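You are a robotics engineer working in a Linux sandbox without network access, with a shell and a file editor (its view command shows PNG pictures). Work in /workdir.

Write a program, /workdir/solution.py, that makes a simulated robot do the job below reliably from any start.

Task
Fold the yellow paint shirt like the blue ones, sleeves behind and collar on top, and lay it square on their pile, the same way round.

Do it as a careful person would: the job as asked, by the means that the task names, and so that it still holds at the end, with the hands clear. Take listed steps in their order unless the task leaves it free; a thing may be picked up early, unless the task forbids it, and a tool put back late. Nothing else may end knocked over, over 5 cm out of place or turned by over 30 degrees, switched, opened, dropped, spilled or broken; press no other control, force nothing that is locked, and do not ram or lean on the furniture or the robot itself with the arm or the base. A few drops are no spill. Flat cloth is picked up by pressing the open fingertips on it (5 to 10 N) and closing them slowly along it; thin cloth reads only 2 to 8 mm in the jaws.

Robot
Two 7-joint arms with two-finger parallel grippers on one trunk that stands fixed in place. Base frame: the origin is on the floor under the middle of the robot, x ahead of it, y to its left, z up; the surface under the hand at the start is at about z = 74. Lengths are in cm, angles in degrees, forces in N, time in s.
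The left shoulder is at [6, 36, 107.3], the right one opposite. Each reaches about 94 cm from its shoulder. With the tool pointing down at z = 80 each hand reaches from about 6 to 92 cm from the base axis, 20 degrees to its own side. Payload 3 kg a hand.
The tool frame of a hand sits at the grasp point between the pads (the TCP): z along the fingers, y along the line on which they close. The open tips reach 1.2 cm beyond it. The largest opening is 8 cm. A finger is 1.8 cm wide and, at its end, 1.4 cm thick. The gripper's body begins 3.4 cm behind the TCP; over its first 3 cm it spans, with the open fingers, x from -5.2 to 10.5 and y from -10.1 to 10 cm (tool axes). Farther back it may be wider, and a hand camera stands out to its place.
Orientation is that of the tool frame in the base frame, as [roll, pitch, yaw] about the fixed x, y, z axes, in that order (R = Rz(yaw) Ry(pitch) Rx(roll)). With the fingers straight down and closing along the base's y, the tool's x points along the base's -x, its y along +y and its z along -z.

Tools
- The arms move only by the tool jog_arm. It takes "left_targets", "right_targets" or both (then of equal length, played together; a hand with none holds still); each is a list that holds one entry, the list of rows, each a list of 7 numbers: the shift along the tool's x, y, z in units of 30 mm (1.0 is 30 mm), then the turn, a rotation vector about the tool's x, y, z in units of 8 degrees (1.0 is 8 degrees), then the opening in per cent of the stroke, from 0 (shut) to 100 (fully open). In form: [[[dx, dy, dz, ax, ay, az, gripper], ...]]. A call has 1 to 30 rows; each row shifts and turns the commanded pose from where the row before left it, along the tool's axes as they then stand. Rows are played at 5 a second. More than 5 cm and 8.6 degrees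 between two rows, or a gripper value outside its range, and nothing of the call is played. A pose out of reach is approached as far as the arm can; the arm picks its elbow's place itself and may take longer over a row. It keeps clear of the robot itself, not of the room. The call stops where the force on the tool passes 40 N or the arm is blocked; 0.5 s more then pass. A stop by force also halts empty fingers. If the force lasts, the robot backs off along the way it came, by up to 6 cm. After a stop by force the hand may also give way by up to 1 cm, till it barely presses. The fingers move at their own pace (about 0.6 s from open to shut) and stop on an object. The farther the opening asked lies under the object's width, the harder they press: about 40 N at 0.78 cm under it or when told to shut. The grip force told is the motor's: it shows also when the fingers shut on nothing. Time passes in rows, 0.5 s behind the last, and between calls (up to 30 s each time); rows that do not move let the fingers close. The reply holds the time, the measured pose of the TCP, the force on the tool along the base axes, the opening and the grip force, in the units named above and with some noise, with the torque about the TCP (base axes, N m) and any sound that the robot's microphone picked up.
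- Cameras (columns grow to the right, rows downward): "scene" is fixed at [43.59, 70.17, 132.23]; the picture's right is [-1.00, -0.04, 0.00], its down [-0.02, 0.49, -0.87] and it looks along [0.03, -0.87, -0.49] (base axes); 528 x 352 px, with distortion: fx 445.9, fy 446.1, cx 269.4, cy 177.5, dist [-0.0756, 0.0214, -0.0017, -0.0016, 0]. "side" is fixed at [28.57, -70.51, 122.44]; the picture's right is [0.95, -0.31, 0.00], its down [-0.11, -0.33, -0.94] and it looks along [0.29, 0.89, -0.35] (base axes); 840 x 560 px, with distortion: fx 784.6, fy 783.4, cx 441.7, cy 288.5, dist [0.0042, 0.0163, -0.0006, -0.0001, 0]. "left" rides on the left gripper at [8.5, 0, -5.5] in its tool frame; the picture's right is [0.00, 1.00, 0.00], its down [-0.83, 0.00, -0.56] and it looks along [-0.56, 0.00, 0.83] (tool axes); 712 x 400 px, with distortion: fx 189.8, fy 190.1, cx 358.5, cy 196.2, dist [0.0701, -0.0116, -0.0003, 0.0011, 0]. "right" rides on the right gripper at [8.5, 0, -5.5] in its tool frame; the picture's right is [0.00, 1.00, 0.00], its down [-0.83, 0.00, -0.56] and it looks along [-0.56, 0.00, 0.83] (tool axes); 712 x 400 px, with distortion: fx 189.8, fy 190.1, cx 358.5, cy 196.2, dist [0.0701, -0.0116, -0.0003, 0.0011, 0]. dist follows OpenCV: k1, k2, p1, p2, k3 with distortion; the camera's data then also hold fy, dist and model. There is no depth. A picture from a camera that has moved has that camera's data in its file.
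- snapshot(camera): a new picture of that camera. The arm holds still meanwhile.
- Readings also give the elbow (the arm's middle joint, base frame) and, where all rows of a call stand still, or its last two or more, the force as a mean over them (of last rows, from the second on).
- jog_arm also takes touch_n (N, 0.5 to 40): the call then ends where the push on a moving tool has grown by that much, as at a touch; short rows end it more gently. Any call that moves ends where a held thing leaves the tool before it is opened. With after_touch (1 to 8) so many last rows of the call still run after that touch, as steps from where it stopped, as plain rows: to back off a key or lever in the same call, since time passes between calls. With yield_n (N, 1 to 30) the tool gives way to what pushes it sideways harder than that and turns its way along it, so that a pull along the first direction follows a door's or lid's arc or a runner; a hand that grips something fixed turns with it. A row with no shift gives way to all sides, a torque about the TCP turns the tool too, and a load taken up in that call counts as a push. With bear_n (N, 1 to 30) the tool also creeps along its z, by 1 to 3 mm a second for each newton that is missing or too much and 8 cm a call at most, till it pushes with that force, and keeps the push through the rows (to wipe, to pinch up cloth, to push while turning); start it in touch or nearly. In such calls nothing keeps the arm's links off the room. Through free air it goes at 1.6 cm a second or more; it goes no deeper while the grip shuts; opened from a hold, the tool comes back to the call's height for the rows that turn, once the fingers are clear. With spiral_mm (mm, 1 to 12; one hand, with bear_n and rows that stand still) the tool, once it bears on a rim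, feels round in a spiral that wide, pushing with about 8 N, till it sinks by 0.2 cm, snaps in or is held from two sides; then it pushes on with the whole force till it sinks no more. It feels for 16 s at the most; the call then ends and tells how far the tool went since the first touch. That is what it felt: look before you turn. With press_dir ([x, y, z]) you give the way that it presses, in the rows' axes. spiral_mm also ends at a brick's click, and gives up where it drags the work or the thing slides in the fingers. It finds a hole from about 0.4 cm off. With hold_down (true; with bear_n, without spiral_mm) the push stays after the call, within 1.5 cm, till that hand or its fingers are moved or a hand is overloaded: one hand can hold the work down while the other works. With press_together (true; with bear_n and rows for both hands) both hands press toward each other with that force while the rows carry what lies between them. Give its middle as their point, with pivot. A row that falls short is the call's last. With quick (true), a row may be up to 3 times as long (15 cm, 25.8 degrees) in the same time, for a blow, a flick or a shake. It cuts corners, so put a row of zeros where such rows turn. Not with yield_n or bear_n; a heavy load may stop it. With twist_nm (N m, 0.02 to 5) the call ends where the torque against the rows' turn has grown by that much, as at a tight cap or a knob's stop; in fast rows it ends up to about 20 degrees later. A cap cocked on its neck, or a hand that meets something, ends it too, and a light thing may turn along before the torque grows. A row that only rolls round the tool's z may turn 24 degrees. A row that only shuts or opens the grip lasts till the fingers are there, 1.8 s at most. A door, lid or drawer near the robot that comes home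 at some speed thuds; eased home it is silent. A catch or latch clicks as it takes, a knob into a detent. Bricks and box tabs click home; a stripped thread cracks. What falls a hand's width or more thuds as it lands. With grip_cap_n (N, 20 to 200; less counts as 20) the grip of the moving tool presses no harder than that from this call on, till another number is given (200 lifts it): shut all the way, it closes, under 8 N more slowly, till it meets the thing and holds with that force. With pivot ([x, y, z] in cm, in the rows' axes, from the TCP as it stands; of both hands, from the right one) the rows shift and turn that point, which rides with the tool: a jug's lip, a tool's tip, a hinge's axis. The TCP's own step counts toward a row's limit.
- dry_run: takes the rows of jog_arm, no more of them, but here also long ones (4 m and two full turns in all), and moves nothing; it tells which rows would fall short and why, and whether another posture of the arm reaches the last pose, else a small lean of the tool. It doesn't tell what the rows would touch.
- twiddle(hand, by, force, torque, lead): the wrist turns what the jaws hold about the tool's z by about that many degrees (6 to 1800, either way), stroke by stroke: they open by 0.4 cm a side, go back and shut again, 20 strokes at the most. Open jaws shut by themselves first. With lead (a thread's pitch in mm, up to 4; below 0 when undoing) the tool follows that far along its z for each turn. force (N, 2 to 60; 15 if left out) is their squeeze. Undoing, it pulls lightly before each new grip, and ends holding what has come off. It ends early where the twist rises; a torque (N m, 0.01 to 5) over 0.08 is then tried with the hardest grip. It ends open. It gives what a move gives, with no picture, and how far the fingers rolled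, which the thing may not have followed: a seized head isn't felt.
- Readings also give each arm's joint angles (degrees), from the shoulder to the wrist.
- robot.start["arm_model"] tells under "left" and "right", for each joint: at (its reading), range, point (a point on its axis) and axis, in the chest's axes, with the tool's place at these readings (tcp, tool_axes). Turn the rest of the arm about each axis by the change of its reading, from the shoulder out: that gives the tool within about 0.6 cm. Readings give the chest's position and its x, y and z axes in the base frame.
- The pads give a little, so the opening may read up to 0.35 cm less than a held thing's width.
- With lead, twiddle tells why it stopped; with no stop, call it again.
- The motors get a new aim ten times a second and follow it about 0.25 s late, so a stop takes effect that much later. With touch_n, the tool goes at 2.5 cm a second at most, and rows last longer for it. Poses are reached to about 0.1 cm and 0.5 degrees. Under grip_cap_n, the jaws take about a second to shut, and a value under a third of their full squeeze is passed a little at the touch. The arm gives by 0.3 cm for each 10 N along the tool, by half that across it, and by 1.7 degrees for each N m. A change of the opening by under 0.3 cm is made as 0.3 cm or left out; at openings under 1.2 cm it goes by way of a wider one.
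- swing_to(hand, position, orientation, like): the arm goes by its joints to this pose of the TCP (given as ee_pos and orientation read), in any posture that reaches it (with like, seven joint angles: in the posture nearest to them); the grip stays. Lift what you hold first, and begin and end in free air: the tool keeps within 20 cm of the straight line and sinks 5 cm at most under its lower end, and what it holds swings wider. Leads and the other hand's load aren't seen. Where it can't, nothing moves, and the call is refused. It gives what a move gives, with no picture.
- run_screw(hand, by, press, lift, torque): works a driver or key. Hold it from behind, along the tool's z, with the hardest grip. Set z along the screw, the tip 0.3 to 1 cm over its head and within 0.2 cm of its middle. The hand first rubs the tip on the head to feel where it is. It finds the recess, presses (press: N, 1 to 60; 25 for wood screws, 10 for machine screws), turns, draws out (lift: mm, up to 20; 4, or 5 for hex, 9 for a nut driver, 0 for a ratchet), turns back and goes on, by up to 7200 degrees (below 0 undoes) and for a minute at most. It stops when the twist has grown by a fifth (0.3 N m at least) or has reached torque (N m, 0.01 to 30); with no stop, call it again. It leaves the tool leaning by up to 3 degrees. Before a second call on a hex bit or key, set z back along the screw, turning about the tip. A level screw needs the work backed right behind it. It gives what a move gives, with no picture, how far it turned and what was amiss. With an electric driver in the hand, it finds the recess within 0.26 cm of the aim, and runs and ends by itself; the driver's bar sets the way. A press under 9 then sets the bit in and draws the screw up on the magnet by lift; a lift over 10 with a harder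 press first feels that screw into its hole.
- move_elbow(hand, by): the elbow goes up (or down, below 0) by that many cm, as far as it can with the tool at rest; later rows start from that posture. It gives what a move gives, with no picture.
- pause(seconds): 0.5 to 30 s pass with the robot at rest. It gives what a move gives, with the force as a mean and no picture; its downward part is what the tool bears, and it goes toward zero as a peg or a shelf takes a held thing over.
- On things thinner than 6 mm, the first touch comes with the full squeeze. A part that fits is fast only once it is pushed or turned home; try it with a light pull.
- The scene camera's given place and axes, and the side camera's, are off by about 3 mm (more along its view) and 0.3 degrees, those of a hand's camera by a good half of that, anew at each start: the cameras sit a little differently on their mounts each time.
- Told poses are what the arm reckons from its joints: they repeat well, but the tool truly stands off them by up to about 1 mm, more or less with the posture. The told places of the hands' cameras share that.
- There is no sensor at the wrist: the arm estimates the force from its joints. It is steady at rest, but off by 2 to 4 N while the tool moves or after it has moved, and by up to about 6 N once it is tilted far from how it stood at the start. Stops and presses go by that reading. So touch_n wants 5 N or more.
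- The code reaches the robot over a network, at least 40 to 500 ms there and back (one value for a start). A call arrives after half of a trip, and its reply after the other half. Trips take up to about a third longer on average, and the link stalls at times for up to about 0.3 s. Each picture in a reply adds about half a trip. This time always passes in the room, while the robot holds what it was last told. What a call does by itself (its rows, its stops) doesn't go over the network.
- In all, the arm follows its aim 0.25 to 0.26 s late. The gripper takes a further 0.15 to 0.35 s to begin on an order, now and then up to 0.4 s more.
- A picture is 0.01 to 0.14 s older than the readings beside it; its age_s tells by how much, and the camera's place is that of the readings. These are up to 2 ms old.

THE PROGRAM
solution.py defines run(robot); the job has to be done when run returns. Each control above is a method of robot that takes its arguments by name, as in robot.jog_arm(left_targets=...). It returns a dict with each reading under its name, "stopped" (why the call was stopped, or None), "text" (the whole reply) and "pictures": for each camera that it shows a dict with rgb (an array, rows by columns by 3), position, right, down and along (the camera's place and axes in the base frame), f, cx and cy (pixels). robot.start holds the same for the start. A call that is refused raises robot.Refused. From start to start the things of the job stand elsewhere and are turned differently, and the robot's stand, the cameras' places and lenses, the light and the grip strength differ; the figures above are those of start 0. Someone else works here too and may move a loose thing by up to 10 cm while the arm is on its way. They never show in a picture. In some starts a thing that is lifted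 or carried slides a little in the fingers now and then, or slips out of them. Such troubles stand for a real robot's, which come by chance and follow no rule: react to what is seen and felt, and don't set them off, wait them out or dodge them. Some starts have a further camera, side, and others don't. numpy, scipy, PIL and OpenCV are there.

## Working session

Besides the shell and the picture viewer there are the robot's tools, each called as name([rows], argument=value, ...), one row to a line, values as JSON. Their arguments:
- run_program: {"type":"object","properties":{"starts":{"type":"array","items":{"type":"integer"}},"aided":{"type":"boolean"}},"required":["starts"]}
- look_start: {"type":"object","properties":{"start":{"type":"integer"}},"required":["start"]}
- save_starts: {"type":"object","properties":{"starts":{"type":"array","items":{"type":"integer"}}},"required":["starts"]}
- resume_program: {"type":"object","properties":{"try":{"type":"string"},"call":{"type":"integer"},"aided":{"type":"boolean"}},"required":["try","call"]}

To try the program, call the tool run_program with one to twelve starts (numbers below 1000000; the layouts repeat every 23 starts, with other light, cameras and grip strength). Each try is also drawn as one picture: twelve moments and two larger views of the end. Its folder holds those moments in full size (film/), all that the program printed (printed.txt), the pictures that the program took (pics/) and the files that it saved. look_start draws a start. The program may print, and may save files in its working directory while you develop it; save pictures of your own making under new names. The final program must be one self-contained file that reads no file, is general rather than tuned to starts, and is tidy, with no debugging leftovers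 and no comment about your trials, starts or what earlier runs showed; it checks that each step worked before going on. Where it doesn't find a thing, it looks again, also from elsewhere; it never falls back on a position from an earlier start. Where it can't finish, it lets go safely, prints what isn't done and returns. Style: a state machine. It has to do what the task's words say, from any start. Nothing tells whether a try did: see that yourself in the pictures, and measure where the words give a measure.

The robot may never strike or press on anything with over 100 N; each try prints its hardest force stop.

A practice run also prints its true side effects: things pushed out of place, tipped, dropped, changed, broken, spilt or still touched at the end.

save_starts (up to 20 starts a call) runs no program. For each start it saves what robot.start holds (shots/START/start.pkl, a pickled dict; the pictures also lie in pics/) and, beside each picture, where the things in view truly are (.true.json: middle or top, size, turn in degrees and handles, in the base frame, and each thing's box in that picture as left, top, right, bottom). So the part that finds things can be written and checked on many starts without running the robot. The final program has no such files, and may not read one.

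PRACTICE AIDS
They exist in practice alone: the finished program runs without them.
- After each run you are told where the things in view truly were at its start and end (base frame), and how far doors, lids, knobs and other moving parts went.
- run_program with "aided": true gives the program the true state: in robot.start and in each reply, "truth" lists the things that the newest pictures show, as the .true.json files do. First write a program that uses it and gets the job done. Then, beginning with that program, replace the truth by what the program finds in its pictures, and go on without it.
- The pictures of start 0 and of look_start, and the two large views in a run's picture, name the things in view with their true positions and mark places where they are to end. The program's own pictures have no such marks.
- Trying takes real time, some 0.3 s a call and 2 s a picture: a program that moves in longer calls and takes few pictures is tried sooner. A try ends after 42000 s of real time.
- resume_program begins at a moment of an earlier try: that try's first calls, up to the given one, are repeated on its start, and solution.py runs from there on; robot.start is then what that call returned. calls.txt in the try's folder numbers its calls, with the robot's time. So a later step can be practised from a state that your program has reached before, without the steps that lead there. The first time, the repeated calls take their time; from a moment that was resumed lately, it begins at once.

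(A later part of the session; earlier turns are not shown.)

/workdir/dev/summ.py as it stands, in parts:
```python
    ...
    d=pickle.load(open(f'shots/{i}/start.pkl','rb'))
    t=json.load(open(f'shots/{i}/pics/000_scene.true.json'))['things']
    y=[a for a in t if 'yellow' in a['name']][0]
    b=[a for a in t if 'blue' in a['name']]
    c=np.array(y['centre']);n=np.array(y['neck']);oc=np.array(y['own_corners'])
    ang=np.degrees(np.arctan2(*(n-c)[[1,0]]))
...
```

View /workdir/dev/m1.png

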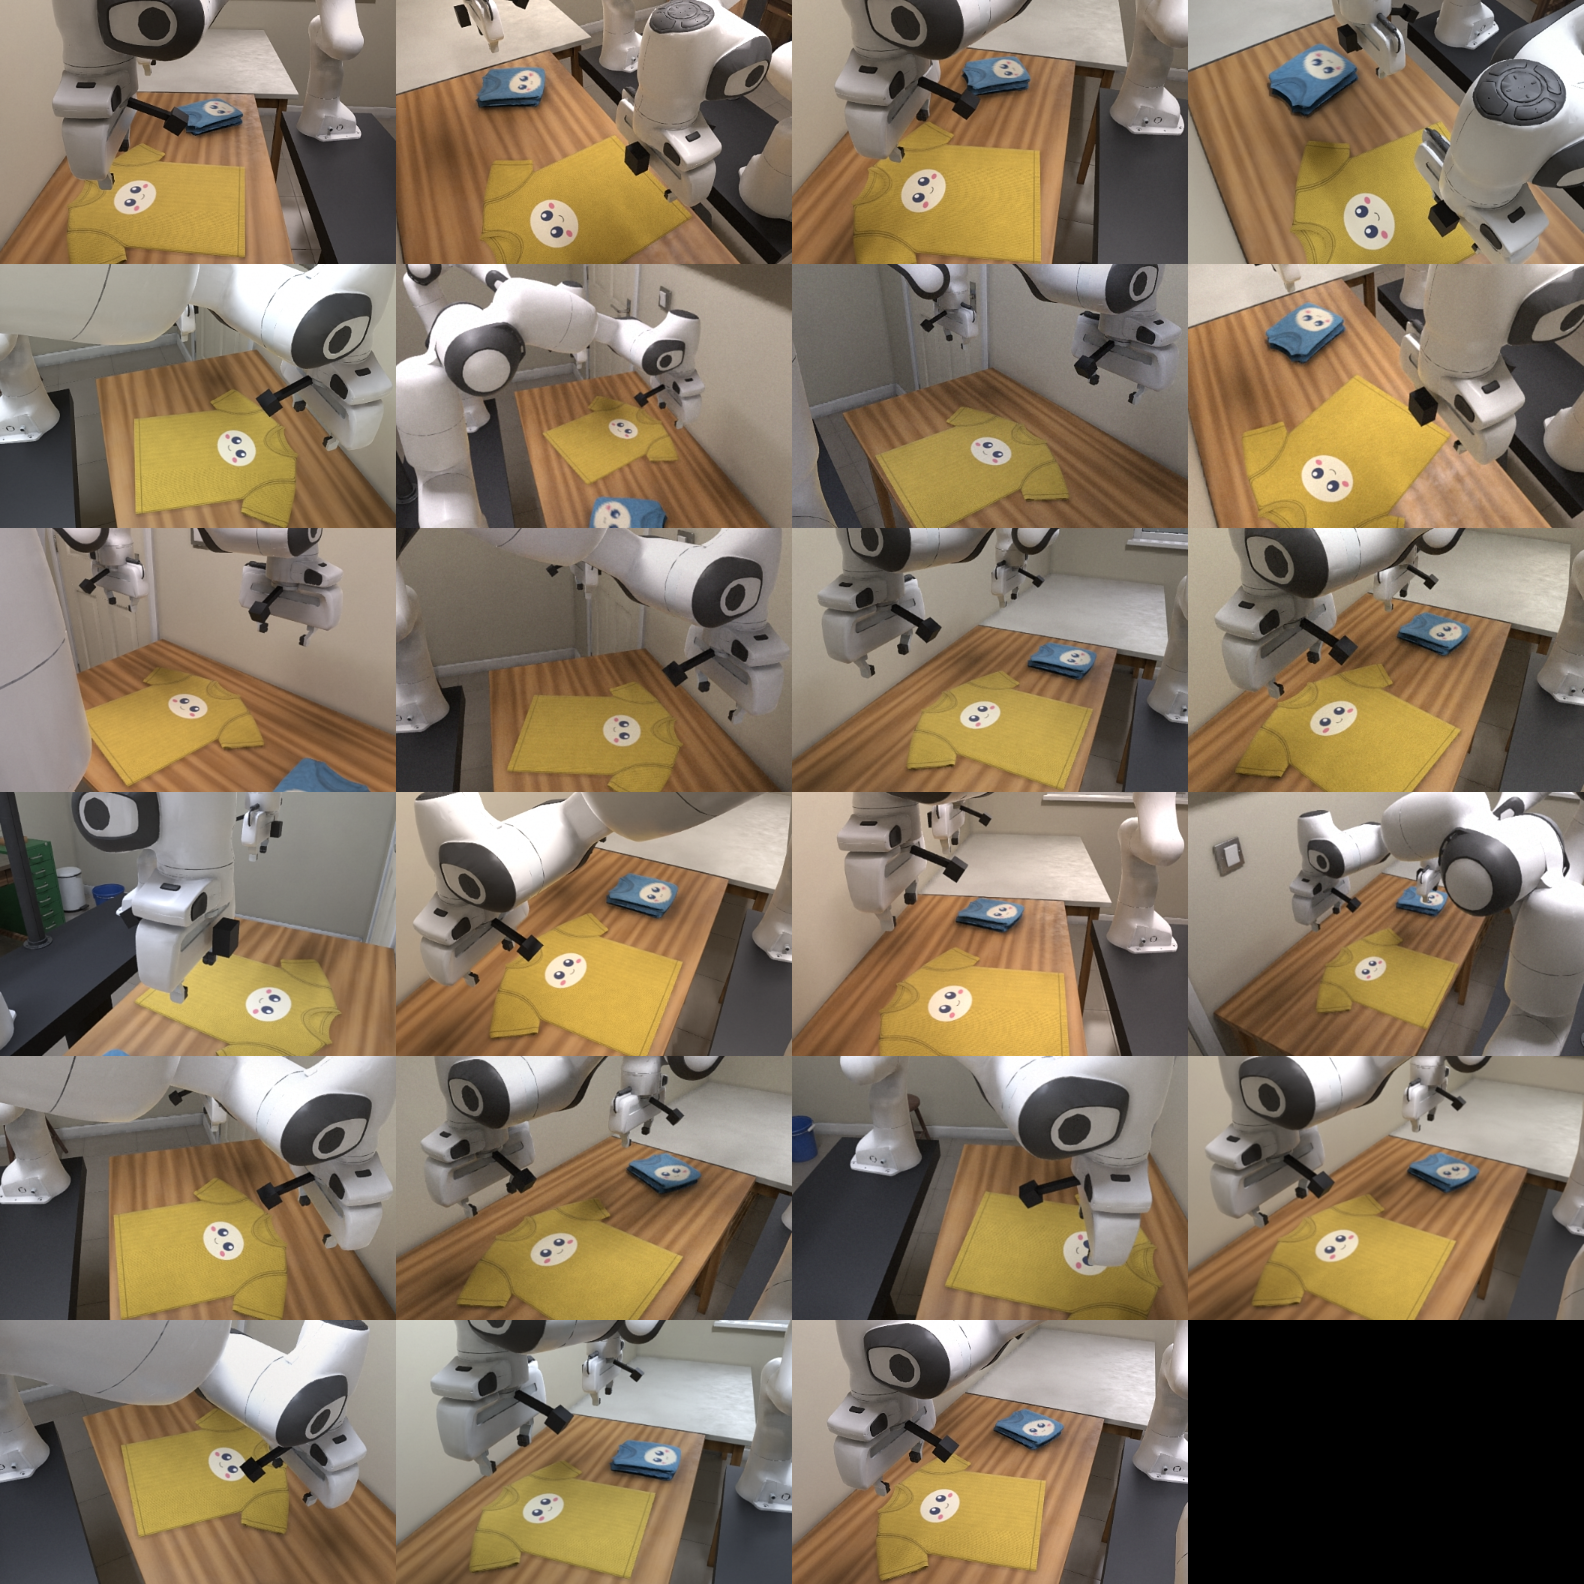

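```bash
cd /workdir; cat > dev/crop.py <<'E'
import json,pickle,numpy as np,cv2
ims=[]
for i in range(23):
    d=pickle.load(open(f'shots/{i}/start.pkl','rb'))
    for c in ['scene','side','right']:
        t=json.load(open(f'shots/{i}/pics/000_{c}.true.json'))['things']
        b=[a for a in t if 'blue' in a['name'] and 'box' in a]
        if len(b)<2: continue
        bb=np.array([a['box'] for a in b]); l,tp=bb[:,:2].min(0); r,bt=bb[:,2:].max(0)
        im=d['pictures'][c]['rgb'][:,:,::-1]
        if l<0 or tp<0 or r>im.shape[1] or bt>im.shape[0]: continue
        cx,cy=(l+r)//2,(tp+bt)//2; s=int(max(r-l,bt-tp)*.6)
        cr=cv2.getRectSubPix(im,(2*s,2*s),(float(cx),float(cy)))
        ims.append((s,i,c,cv2.resize(cr,(400,400),interpolation=cv2.INTER_CUBIC)))
ims.sort(key=lambda a:-a[0])
print([a[:3] for a in ims])
ims=[a[3] for a in ims[:12]]
cv2.imwrite('dev/m1.png',np.vstack([np.hstack(ims[r*4:r*4+4]) for r in range(3)]))
E
python3 dev/crop.py
```

```text
[(123, 3, 'right'), (113, 2, 'right'), (106, 15, 'right'), (105, 5, 'side'), (105, 12, 'side'), (104, 18, 'side'), (104, 20, 'side'), (102, 17, 'right'), (101, 3, 'side'), (100, 19, 'right'), (98, 8, 'side'), (98, 9, 'side'), (95, 7, 'side'), (91, 16, 'side'), (75, 6, 'side'), (72, 3, 'scene'), (69, 4, 'side'), (64, 7, 'scene'), (60, 17, 'scene'), (59, 11, 'scene'), (57, 13, 'scene'), (57, 19, 'scene'), (57, 21, 'scene'), (56, 22, 'scene'), (55, 1, 'scene'), (55, 2, 'scene'), (55, 10, 'scene'), (55, 14, 'scene'), (52, 0, 'scene'), (42, 15, 'scene')]
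```

View /workdir/dev/m1.png

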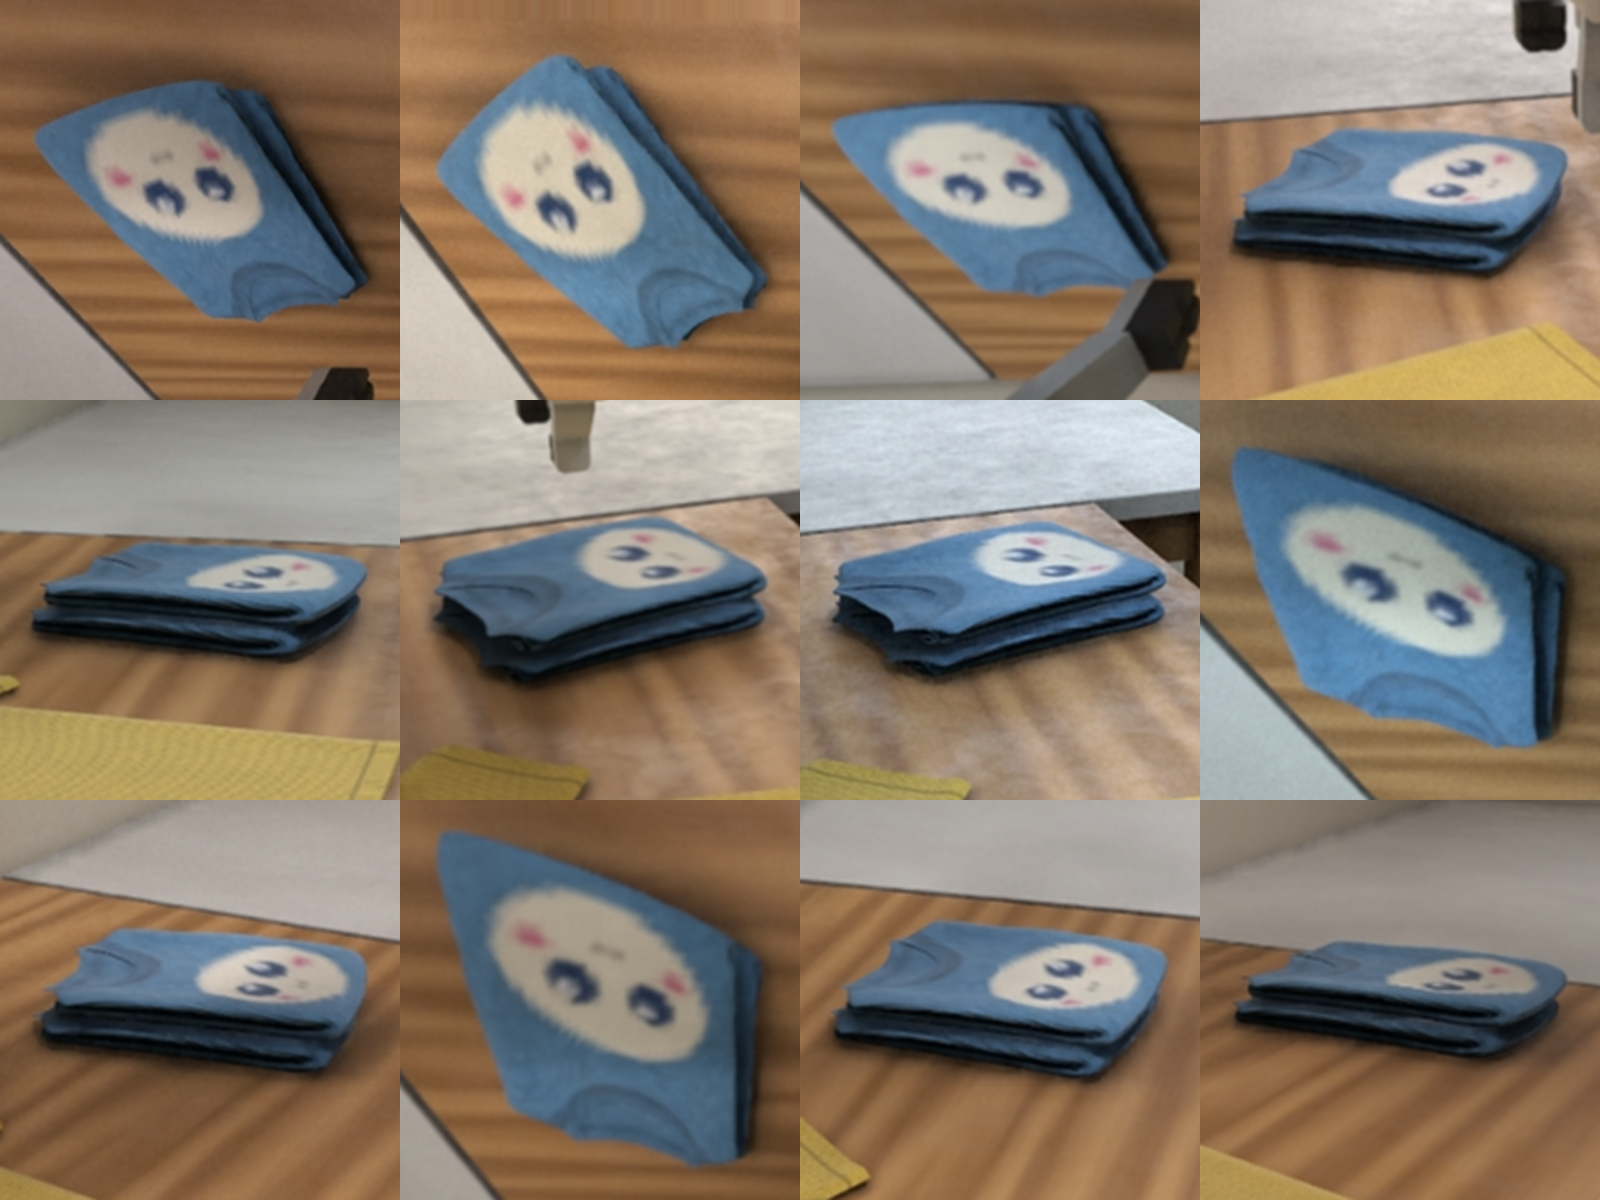

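```bash
cd /workdir; which gcc g++ cc clang tcc rustc go; python3 -V; python3 -c "import numba" ; python3 -c "import matplotlib"; cat > dev/vis.py <<'E'
import json,pickle,numpy as np,cv2
def project(p,P):
    d=np.asarray(P,float)-np.asarray(p['position'])
    z=d@np.asarray(p['along']); zz=np.maximum(z,1e-3)
    x=d@np.asarray(p['right'])/zz; y=d@np.asarray(p['down'])/zz
    k1,k2,p1,p2,k3=p.get('dist',[0]*5)
    r2=x*x+y*y; g=1+k1*r2+k2*r2**2+k3*r2**3
    u=p['f']*(x*g+2*p1*x*y+p2*(r2+2*x*x))+p['cx']
    v=p.get('fy',p['f'])*(y*g+p1*(r2+2*y*y)+2*p2*x*y)+p['cy']
    ok=(z>1)&(r2<4.5)
    return np.where(ok,u,-99),np.where(ok,v,-99)
def top(p,z=74.2,xr=(15,100),yr=(-70,70),s=8):
    # picture: up = +x, left = +y
    xs=xr[1]-np.arange(int((xr[1]-xr[0])*s))/s; ys=yr[1]-np.arange(int((yr[1]-yr[0])*s))/s
    X,Y=np.meshgrid(xs,ys,indexing='ij')
    u,v=project(p,np.dstack([X,Y,np.full_like(X,z)]))
    return cv2.remap(p['rgb'],u.astype('f4'),v.astype('f4'),cv2.INTER_CUBIC)
def load(png):
    p=json.load(open(png[:-4]+'.json')); p['rgb']=cv2.imread(png)[:,:,::-1].copy(); return p
def grid(im,xr=(15,100),yr=(-70,70),s=8,step=10):
    im=im.copy()
    for x in range(int(np.ceil(xr[0]/step))*step,int(xr[1])+1,step):
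        r=int((xr[1]-x)*s); cv2.line(im,(0,r),(12,r),(255,255,255),1); cv2.putText(im,str(x),(12,r+4),0,.4,(255,255,255))
        for y in range(int(np.ceil(yr[0]/step))*step,int(yr[1])+1,step):
            c=int((yr[1]-y)*s); cv2.drawMarker(im,(c,r),(255,255,255),cv2.MARKER_CROSS,5)
    for y in range(int(np.ceil(yr[0]/step))*step,int(yr[1])+1,step):
        c=int((yr[1]-y)*s); cv2.putText(im,str(y),(c-8,12),0,.4,(255,255,255))
    return im
def save(n,im): cv2.imwrite(n,im[:,:,::-1])
E
cat > dev/t1.py <<'E'
import sys; sys.path.insert(0,'dev')
from vis import *
d=pickle.load(open('shots/10/start.pkl','rb'))
a=[grid(top(d['pictures'][c],s=6),s=6) for c in ['scene','side','left','right']]
save('dev/m1.png',np.vstack([np.hstack(a[:2]),np.hstack(a[2:])]))
E
python3 dev/t1.py
```

```text
Python 3.13.15which: no gcc in (/usr/local/sbin:/usr/local/bin:/usr/sbin:/usr/bin:/sbin:/bin)
which: no g++ in (/usr/local/sbin:/usr/local/bin:/usr/sbin:/usr/bin:/sbin:/bin)
which: no cc in (/usr/local/sbin:/usr/local/bin:/usr/sbin:/usr/bin:/sbin:/bin)
which: no clang in (/usr/local/sbin:/usr/local/bin:/usr/sbin:/usr/bin:/sbin:/bin)
which: no tcc in (/usr/local/sbin:/usr/local/bin:/usr/sbin:/usr/bin:/sbin:/bin)
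which: no rustc in (/usr/local/sbin:/usr/local/bin:/usr/sbin:/usr/bin:/sbin:/bin)
which: no go in (/usr/local/sbin:/usr/local/bin:/usr/sbin:/usr/bin:/sbin:/bin)
Traceback (most recent call last):
  File "<string>", line 1, in <module>
    import numba
ModuleNotFoundError: No module named 'numba'
Traceback (most recent call last):
  File "<string>", line 1, in <module>
    import matplotlib
ModuleNotFoundError: No module named 'matplotlib'
```

View /workdir/dev/m1.png

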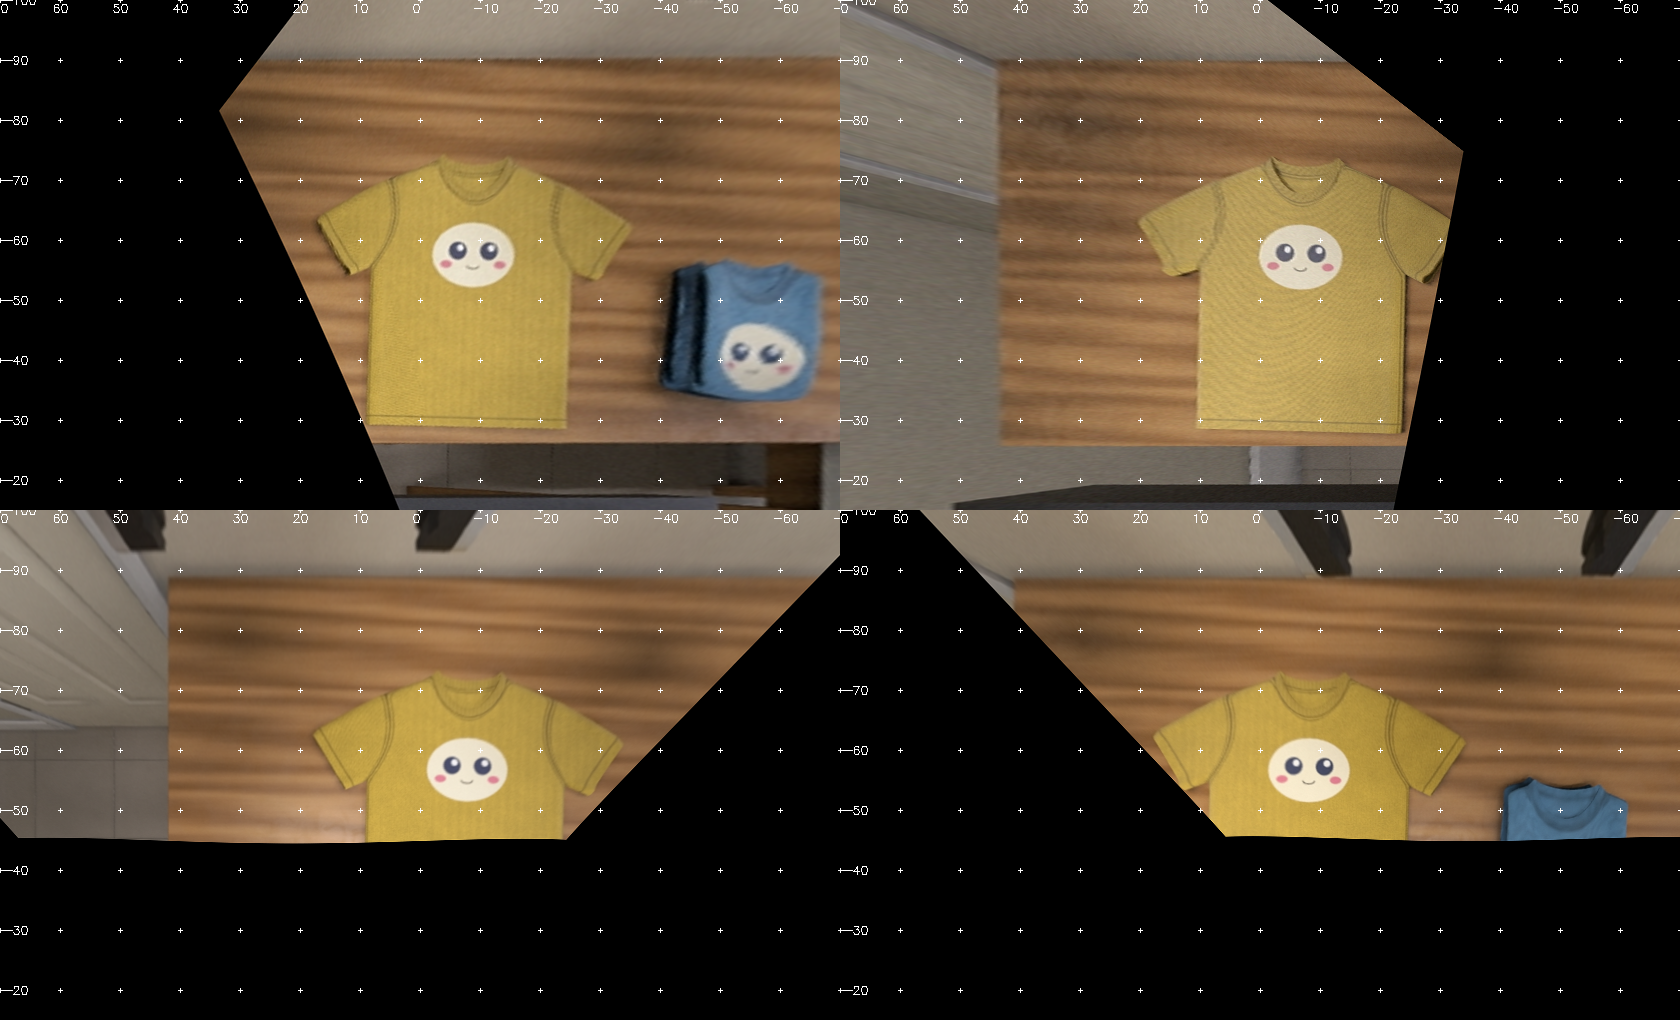

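```bash
cd /workdir; cat > dev/t2.py <<'E'
import sys; sys.path.insert(0,'dev')
from vis import *
ims=[]
for i in range(23):
    d=pickle.load(open(f'shots/{i}/start.pkl','rb'))
    P=d['pictures']
    out=None
    for c in ['side','scene','right','left']:
        t=top(P[c],s=2.6,yr=(-85,70)); 
        if out is None: out=t
        else:
            m=t.sum(2)>0
            m=cv2.erode(m.astype('u1'),np.ones((3,3)))>0
            if c=='right': m[:,:int(70*2.6)]=False
            if c=='left': m[:,int(70*2.6):]=False
            if c=='scene':
                hs=cv2.cvtColor(t,cv2.COLOR_RGB2HSV); m&=hs[...,1]>70
            out[m]=t[m]
    out=grid(out,s=2.6,yr=(-85,70),step=20); cv2.putText(out,str(i),(40,40),0,.8,(255,0,0),2)
    ims.append(out)
ims.append(ims[0]*0)
save('dev/m1.png',np.vstack([np.hstack(ims[r*4:r*4+4]) for r in range(6)]))
# own coordinates
acc=[]
for i in range(23):
    d=pickle.load(open(f'shots/{i}/start.pkl','rb'))
    t=json.load(open(f'shots/{i}/pics/000_scene.true.json'))['things'][0]
    oc=np.array(t['own_corners'])[:,:2];n=np.array(t['neck'])[:2]
    hem=(oc[0]+oc[1])/2; u=(n-hem)/np.linalg.norm(n-hem); v=np.array([-u[1],u[0]])
    s=16
    U,V=np.meshgrid(50-np.arange(55*s)/s,30-np.arange(60*s)/s,indexing='ij')
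    Pw=np.dstack([hem[0]+U*u[0]+V*v[0],hem[1]+U*u[1]+V*v[1],np.full_like(U,74.3)])
    for c in ['left','right']:
        a,b=project(d['pictures'][c],Pw)
        im=cv2.remap(d['pictures'][c]['rgb'],a.astype('f4'),b.astype('f4'),cv2.INTER_LINEAR).astype('f4')
        im[(a<2)|(b<2)|(a>709)|(b>240)]=np.nan
        acc.append(im.astype('f2'))
acc=np.array(acc)
m=np.nan_to_num(np.stack([np.nanmedian(acc[:,r].astype('f4'),0) for r in range(acc.shape[1])])).astype('u1')
save('dev/m2.png',grid(m,xr=(-5,50),yr=(-30,30),s=16,step=5))
E
python3 dev/t2.py 2>/dev/null
```

```text
(no output)
```

View /workdir/dev/m1.png

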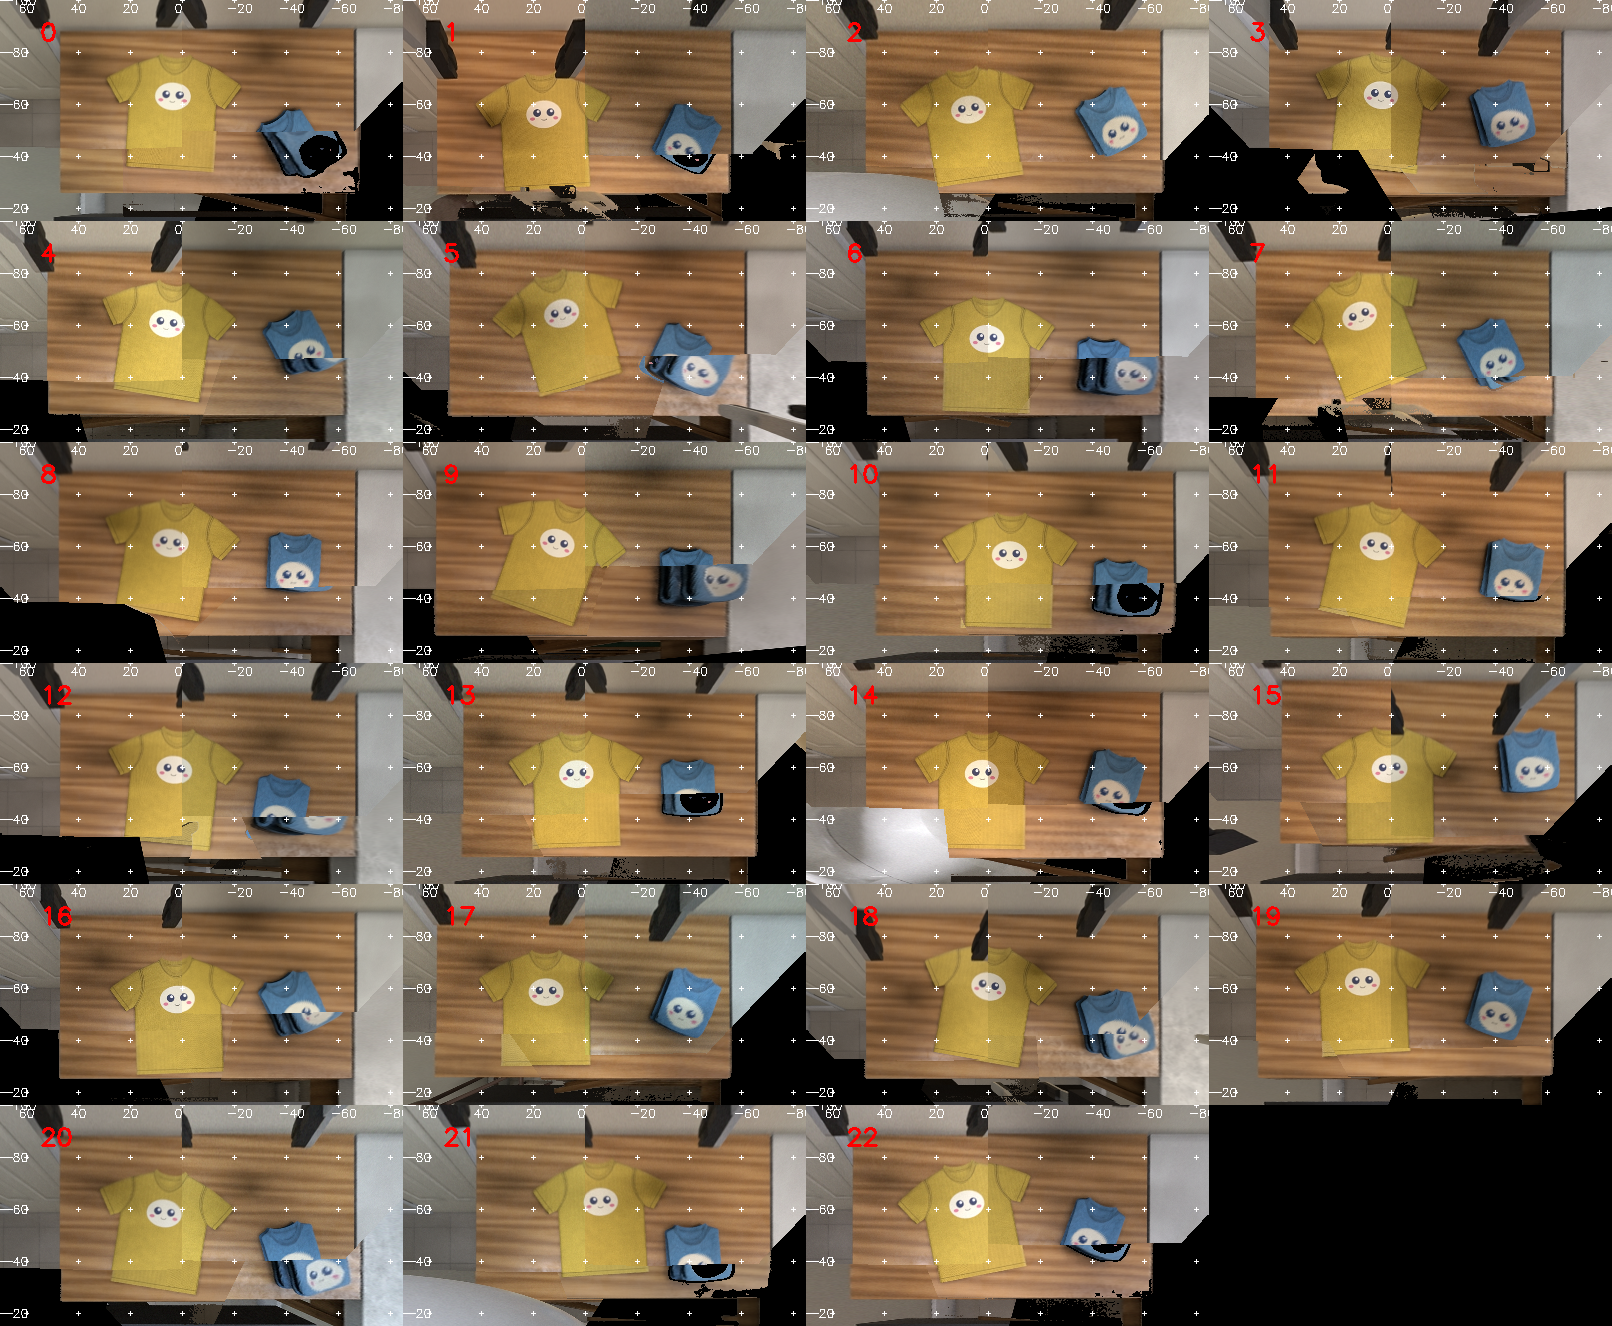

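View /workdir/dev/m2.png

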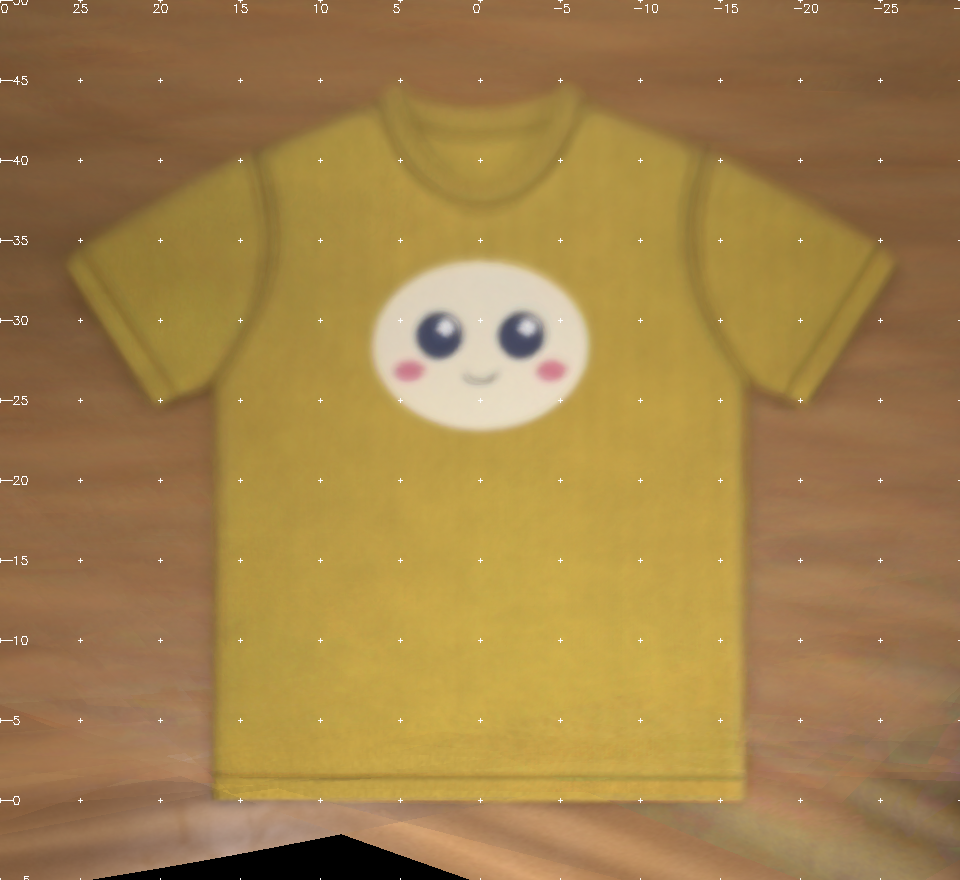

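```bash
cd /workdir; cat > dev/lib.py <<'E'
import numpy as np, cv2, time
from scipy.spatial.transform import Rotation as Rot, Slerp
HANDS=('left','right')
DOWN=np.diag([-1.,1.,-1.])
def rz(a): return Rot.from_euler('z',a,degrees=True).as_matrix()
def about(axis,a): return Rot.from_rotvec(np.radians(a)*np.asarray(axis,float)/np.linalg.norm(axis)).as_matrix()
def down(yaw): return rz(yaw)@DOWN
def unit(a): return np.array([np.cos(np.radians(a)),np.sin(np.radians(a)),0.])
Z=np.array([0,0,1.])
class Arms:
    def __init__(s,robot):
        s.robot=robot; s.last=robot.start; s.n=0
        s.open={h:(100. if robot.start[h+'_finger_gap']>7 else (0. if robot.start[h+'_finger_gap']<1.2 else robot.start[h+'_finger_gap']/.08)) for h in HANDS}
    def pos(s,h): return np.array(s.last[h+'_ee_pos'],float)
    def rot(s,h): return Rot.from_euler('xyz',s.last[h+'_orientation'],degrees=True).as_matrix()
    def log(s,tag=''):
        r=s.last
        print(tag,'t',r['t'],'stop',r['stopped'],*[f"\n   {h[0]} {r[h+'_ee_pos']} {r[h+'_orientation']} F{r[h+'_ft_force']} gap {r[h+'_finger_gap']} gf {r[h+'_gripper_force']} q{r[h+'_joint angles']}" for h in HANDS],flush=True)
        if r['stopped']: print(r['text'])
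    def play(s,tracks,tag='',**kw):
        """tracks: hand -> list of (pos,R,opening), one per row"""
        n=len(next(iter(tracks.values())))
        k=-(-n//30); size=-(-n//k)
        for a in range(0,n,size):
            args={}
            for h,tr in tracks.items():
                p,R=s.pos(h),s.rot(h); rows=[]
                for q,Q,g in tr[a:a+size]:
                    d=R.T@(q-p); w=Rot.from_matrix(R.T@Q).as_rotvec(degrees=True)
                    d*=min(1,4.9/max(np.linalg.norm(d),1e-9)); w*=min(1,8.5/max(np.linalg.norm(w),1e-9))
                    rows.append([*map(float,d/3),*map(float,w/8),float(g)])
                    p,R=p+R@d,R@Rot.from_rotvec(w,degrees=True).as_matrix(); s.open[h]=g
                args[h+'_targets']=[rows]
            s.last=s.robot.jog_arm(**args,**kw); s.log(tag)
            if s.last['stopped']: return False
        return True
    def path(s,ways,step=4.,turn=7.5,tag='',**kw):
        """ways: list of dict hand->(pos,R,opening or None)"""
        hs=list(ways[0]); cur={h:(s.pos(h),s.rot(h),s.open[h]) for h in hs}; tr={h:[] for h in hs}
        for w in ways:
            n=1
            for h in hs:
                n=max(n,np.linalg.norm(w[h][0]-cur[h][0])/step,np.degrees(Rot.from_matrix(cur[h][1].T@w[h][1]).magnitude())/turn)
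            n=int(np.ceil(n-1e-6))
            for h in hs:
                p,R,g=cur[h]; q,Q=np.asarray(w[h][0],float),w[h][1]; G=g if len(w[h])<3 else w[h][2]
                rv=Rot.from_matrix(R.T@Q).as_rotvec()
                for i in range(1,n+1):
                    tr[h].append((p+(q-p)*i/n,R@Rot.from_rotvec(rv*i/n).as_matrix(),g+(G-g)*i/n))
                cur[h]=(q,Q,G)
        return s.play(tr,tag,**kw)
    def grip(s,hs,to,n,tag='grip',hold=0,**kw):
        args={h+'_targets':[[[0,0,0,0,0,0,float(s.open[h]+(to-s.open[h])*min(1,(i+1)/n))] for i in range(n+hold)]] for h in hs}
        for h in hs: s.open[h]=to
        s.last=s.robot.jog_arm(**args,**kw); s.log(tag)
    def snap(s,*cams):
        out={}
        for c in cams:
            r=s.robot.snapshot(camera=c); out[c]=r['pictures'][c]
            if 'truth' in r and c==cams[0]: print('  truth',[t for t in r['truth'] if 'yellow' in t['name']] if isinstance(r['truth'],list) else r['truth'])
        return out
E
cat > dev/e1.py <<'E'
def run(robot):
    A=Arms(robot)
    T=robot.start['truth']; print(T)
    T=T['things'] if isinstance(T,dict) else T
    y=[t for t in T if 'yellow' in t['name']][0]
    oc=np.array(y['own_corners']); hem=(oc[0]+oc[1])/2; d=np.array(y['neck'])-hem
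    th=np.degrees(np.arctan2(d[1],d[0])); u,v=unit(th),unit(th+90)
    def P(a,b,z): p=hem+a*u+b*v; p[2]=z; return p
    A.path([{'left':([40,20,118],down(0)),'right':([40,-25,118],down(0))}],tag='view')
    print(list(A.last.keys()),list(A.last.get('pictures',{})))
    A.snap('left','right')
    far,near=(39.5,9.3),(2.0,9.3)
    A.path([{'left':([55,22,100],down(-90)),'right':([38,-10,100],down(th))},
            {'left':(P(*far,82),down(th-180),50),'right':(P(*near,82),down(th),50)},
            {'left':(P(*far,76.3),down(th-180),50),'right':(P(*near,76.3),down(th),50)}],tag='above')
    A.grip(HANDS,50,6,tag='bear',bear_n=7); print(A.last['text'])
    A.snap('left','right','side')
    A.grip(HANDS,0,10,hold=3,tag='close',bear_n=7); print(A.last['text'])
    A.snap('left','right','side')
    A.path([{'left':(P(*far,85),down(th-180)),'right':(P(*near,85),down(th))}],step=1.5,tag='lift')
    A.snap('left','right','side','scene')
    half=(far[0]-near[0])/2
    def bar(c,a): return {'left':(np.array(c)+half*unit(a),down(a-180)),'right':(np.array(c)-half*unit(a),down(a))}
    c=P(near[0]+half,0,112)
    A.path([bar(c,th)],step=2.5,tag='hang')
    A.snap('left','right','side','scene')
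    A.path([bar([45,3,113],45),bar([33,3,113],90)],step=2.5,turn=5,tag='turn')
    A.snap('side','scene')
    A.path([bar([33,3,109],90),bar([52,3,92],90)],step=2,tag='lay1')
    A.snap('side','scene')
    A.path([bar([68,3,77],90)],step=2,tag='lay2')
    A.snap('left','right','side','scene')
E
cat dev/lib.py dev/e1.py > solution.py
```

```text
(no output)
```

run_program(starts=[0], aided=true)

```text
start 0: the program ran to its end; ended at 37 s after 33 calls; force stops 0; side effects: paint shirt is still touched; picture: runs/003_start0/film.png
truly, at the start (base frame, cm): yellow paint shirt middle [57.9, 4.1, 74.2], its own corners (two of the hem, then the upper outer ends) [[35.9, 22.3, 74.2], [33.7, -11.0, 74.2], [67.6, -21.9, 74.3], [71.1, 28.5, 74.3]], the middle of its top edge [78.1, 2.7, 74.2], 100% lying open; folded blue paint shirt middle [45.4, -40.8, 77.1], turned -59.0 degrees; folded blue paint shirt middle [45.9, -40.3, 75.0], turned -61.0 degrees
truly, at the end (base frame, cm): yellow paint shirt middle [57.8, 5.7, 74.5], its own corners (two of the hem, then the upper outer ends) [[62.6, -17.6, 74.8], [44.9, -17.1, 74.2], [37.0, 17.1, 74.2], [53.8, 17.1, 75.0]], the middle of its top edge [61.5, 25.6, 74.2], 74% lying open; folded blue paint shirt middle [45.9, -40.3, 75.0], turned -61.0 degrees; folded blue paint shirt middle [45.4, -40.8, 77.1], turned -59.0 degrees
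74.2], [70.7, 20.9, 74.1]], 'lies_open': 0.72, 'neck': [78.5, 7.9, 77.7]}]
hang t 22.9 stop None 
   l [74.13, 2.9, 111.95] [-179.7, -0.4, -3.5] F[0.7, 1.1, 0.9] gap 0.35 gf 39.9 q[20.8, 48.5, 12.7, 38.8, -9.9, 93.2, -154.8] 
   r [36.86, 5.65, 112.07] [-179.7, -0.1, 176.0] F[-0.3, -0.2, -0.3] gap 0.35 gf 39.8 q[21.7, -7.9, 30.4, 118.9, 4.2, 68.2, 54.2]
  truth [{'name': 'yellow paint shirt', 'centre': [58.2, 4.2, 99.8], 'corners': [[35.6, 3.9, 109.2], [79.4, 1.4, 109.1], [79.9, 2.3, 98.3], [35.7, 8.0, 86.8]], 'top_z': 112.3, 'own_corners': [[34.9, 6.9, 105.3], [35.6, 6.8, 86.8], [69.7, 2.6, 78.3], [69.9, 5.3, 96.3]], 'lies_open': 0.12, 'neck': [78.1, 2.4, 103.7]}]
turn t 28.4 stop None 
   l [33.14, 21.84, 113.08] [-179.9, 0.1, 89.8] F[0.3, -0.2, 0.3] gap 0.32 gf 40.1 q[14.3, -47.8, 10.4, 150.6, 8.0, 76.9, -70.7] 
   r [33.04, -15.77, 112.86] [-179.7, -0.3, -90.0] F[0.0, 0.8, -1.0] gap 0.35 gf 40.4 q[36.4, -40.5, 0.6, 147.2, -0.1, 73.2, -53.2]
  truth [{'name': 'yellow paint shirt', 'centre': [32.7, 5.8, 100.8], 'corners': [[32.2, 27.5, 99.4], [30.6, -16.8, 87.6], [34.5, -17.0, 109.8], [32.8, 27.2, 110.2]], 'top_z': 113.5, 'own_corners': [[31.8, -17.7, 106.1], [31.8, -16.9, 87.5], [32.3, 17.4, 79.5], [31.5, 17.2, 97.5]], 'lies_open': 0.11, 'neck': [32.7, 25.8, 104.8]}]
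lay1 t 32.5 stop None 
   l [51.87, 21.72, 91.92] [-179.9, 0.0, 90.2] F[-1.3, 0.3, 0.1] gap 0.32 gf 40.5 q[6.3, 2.7, 10.9, 140.6, -0.7, 36.8, -72.1] 
   r [51.86, -15.59, 92.0] [179.9, 0.3, -89.7] F[-0.8, -0.1, -2.0] gap 0.35 gf 40.3 q[31.4, 5.7, -7.5, 136.5, 1.7, 37.9, -67.7]
  truth [{'name': 'yellow paint shirt', 'centre': [49.3, 5.8, 81.4], 'corners': [[35.9, 17.2, 74.1], [41.7, -16.8, 75.1], [53.4, -16.8, 88.9], [51.7, 27.2, 89.2]], 'top_z': 92.3, 'own_corners': [[50.6, -17.7, 85.3], [42.4, -16.8, 74.2], [35.1, 16.3, 74.1], [49.7, 17.2, 76.4]], 'lies_open': 0.36, 'neck': [51.2, 25.8, 83.7]}]
lay2 t 35.8 stop None 
   l [68.08, 21.72, 77.14] [179.8, -0.1, 90.0] F[-0.7, 1.5, 1.0] gap 0.32 gf 40.1 q[6.6, 41.7, 6.5, 105.6, -8.1, 33.1, -71.8] 
   r [68.13, -15.72, 77.02] [-179.9, 0.2, -90.3] F[0.3, 1.3, -0.5] gap 0.35 gf 40.3 q[24.1, 43.9, -6.3, 101.4, 8.0, 35.0, -76.7]
  truth [{'name': 'yellow paint shirt', 'centre': [57.9, 5.7, 74.5], 'corners': [[37.0, 17.1, 74.2], [44.9, -17.1, 74.2], [68.7, -17.2, 74.6], [67.0, 27.1, 74.7]], 'top_z': 77.5, 'own_corners': [[62.7, -17.6, 74.8], [44.9, -17.1, 74.2], [37.0, 17.1, 74.2], [53.8, 17.1, 74.9]], 'lies_open': 0.74, 'neck': [61.5, 25.7, 74.2]}]
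```

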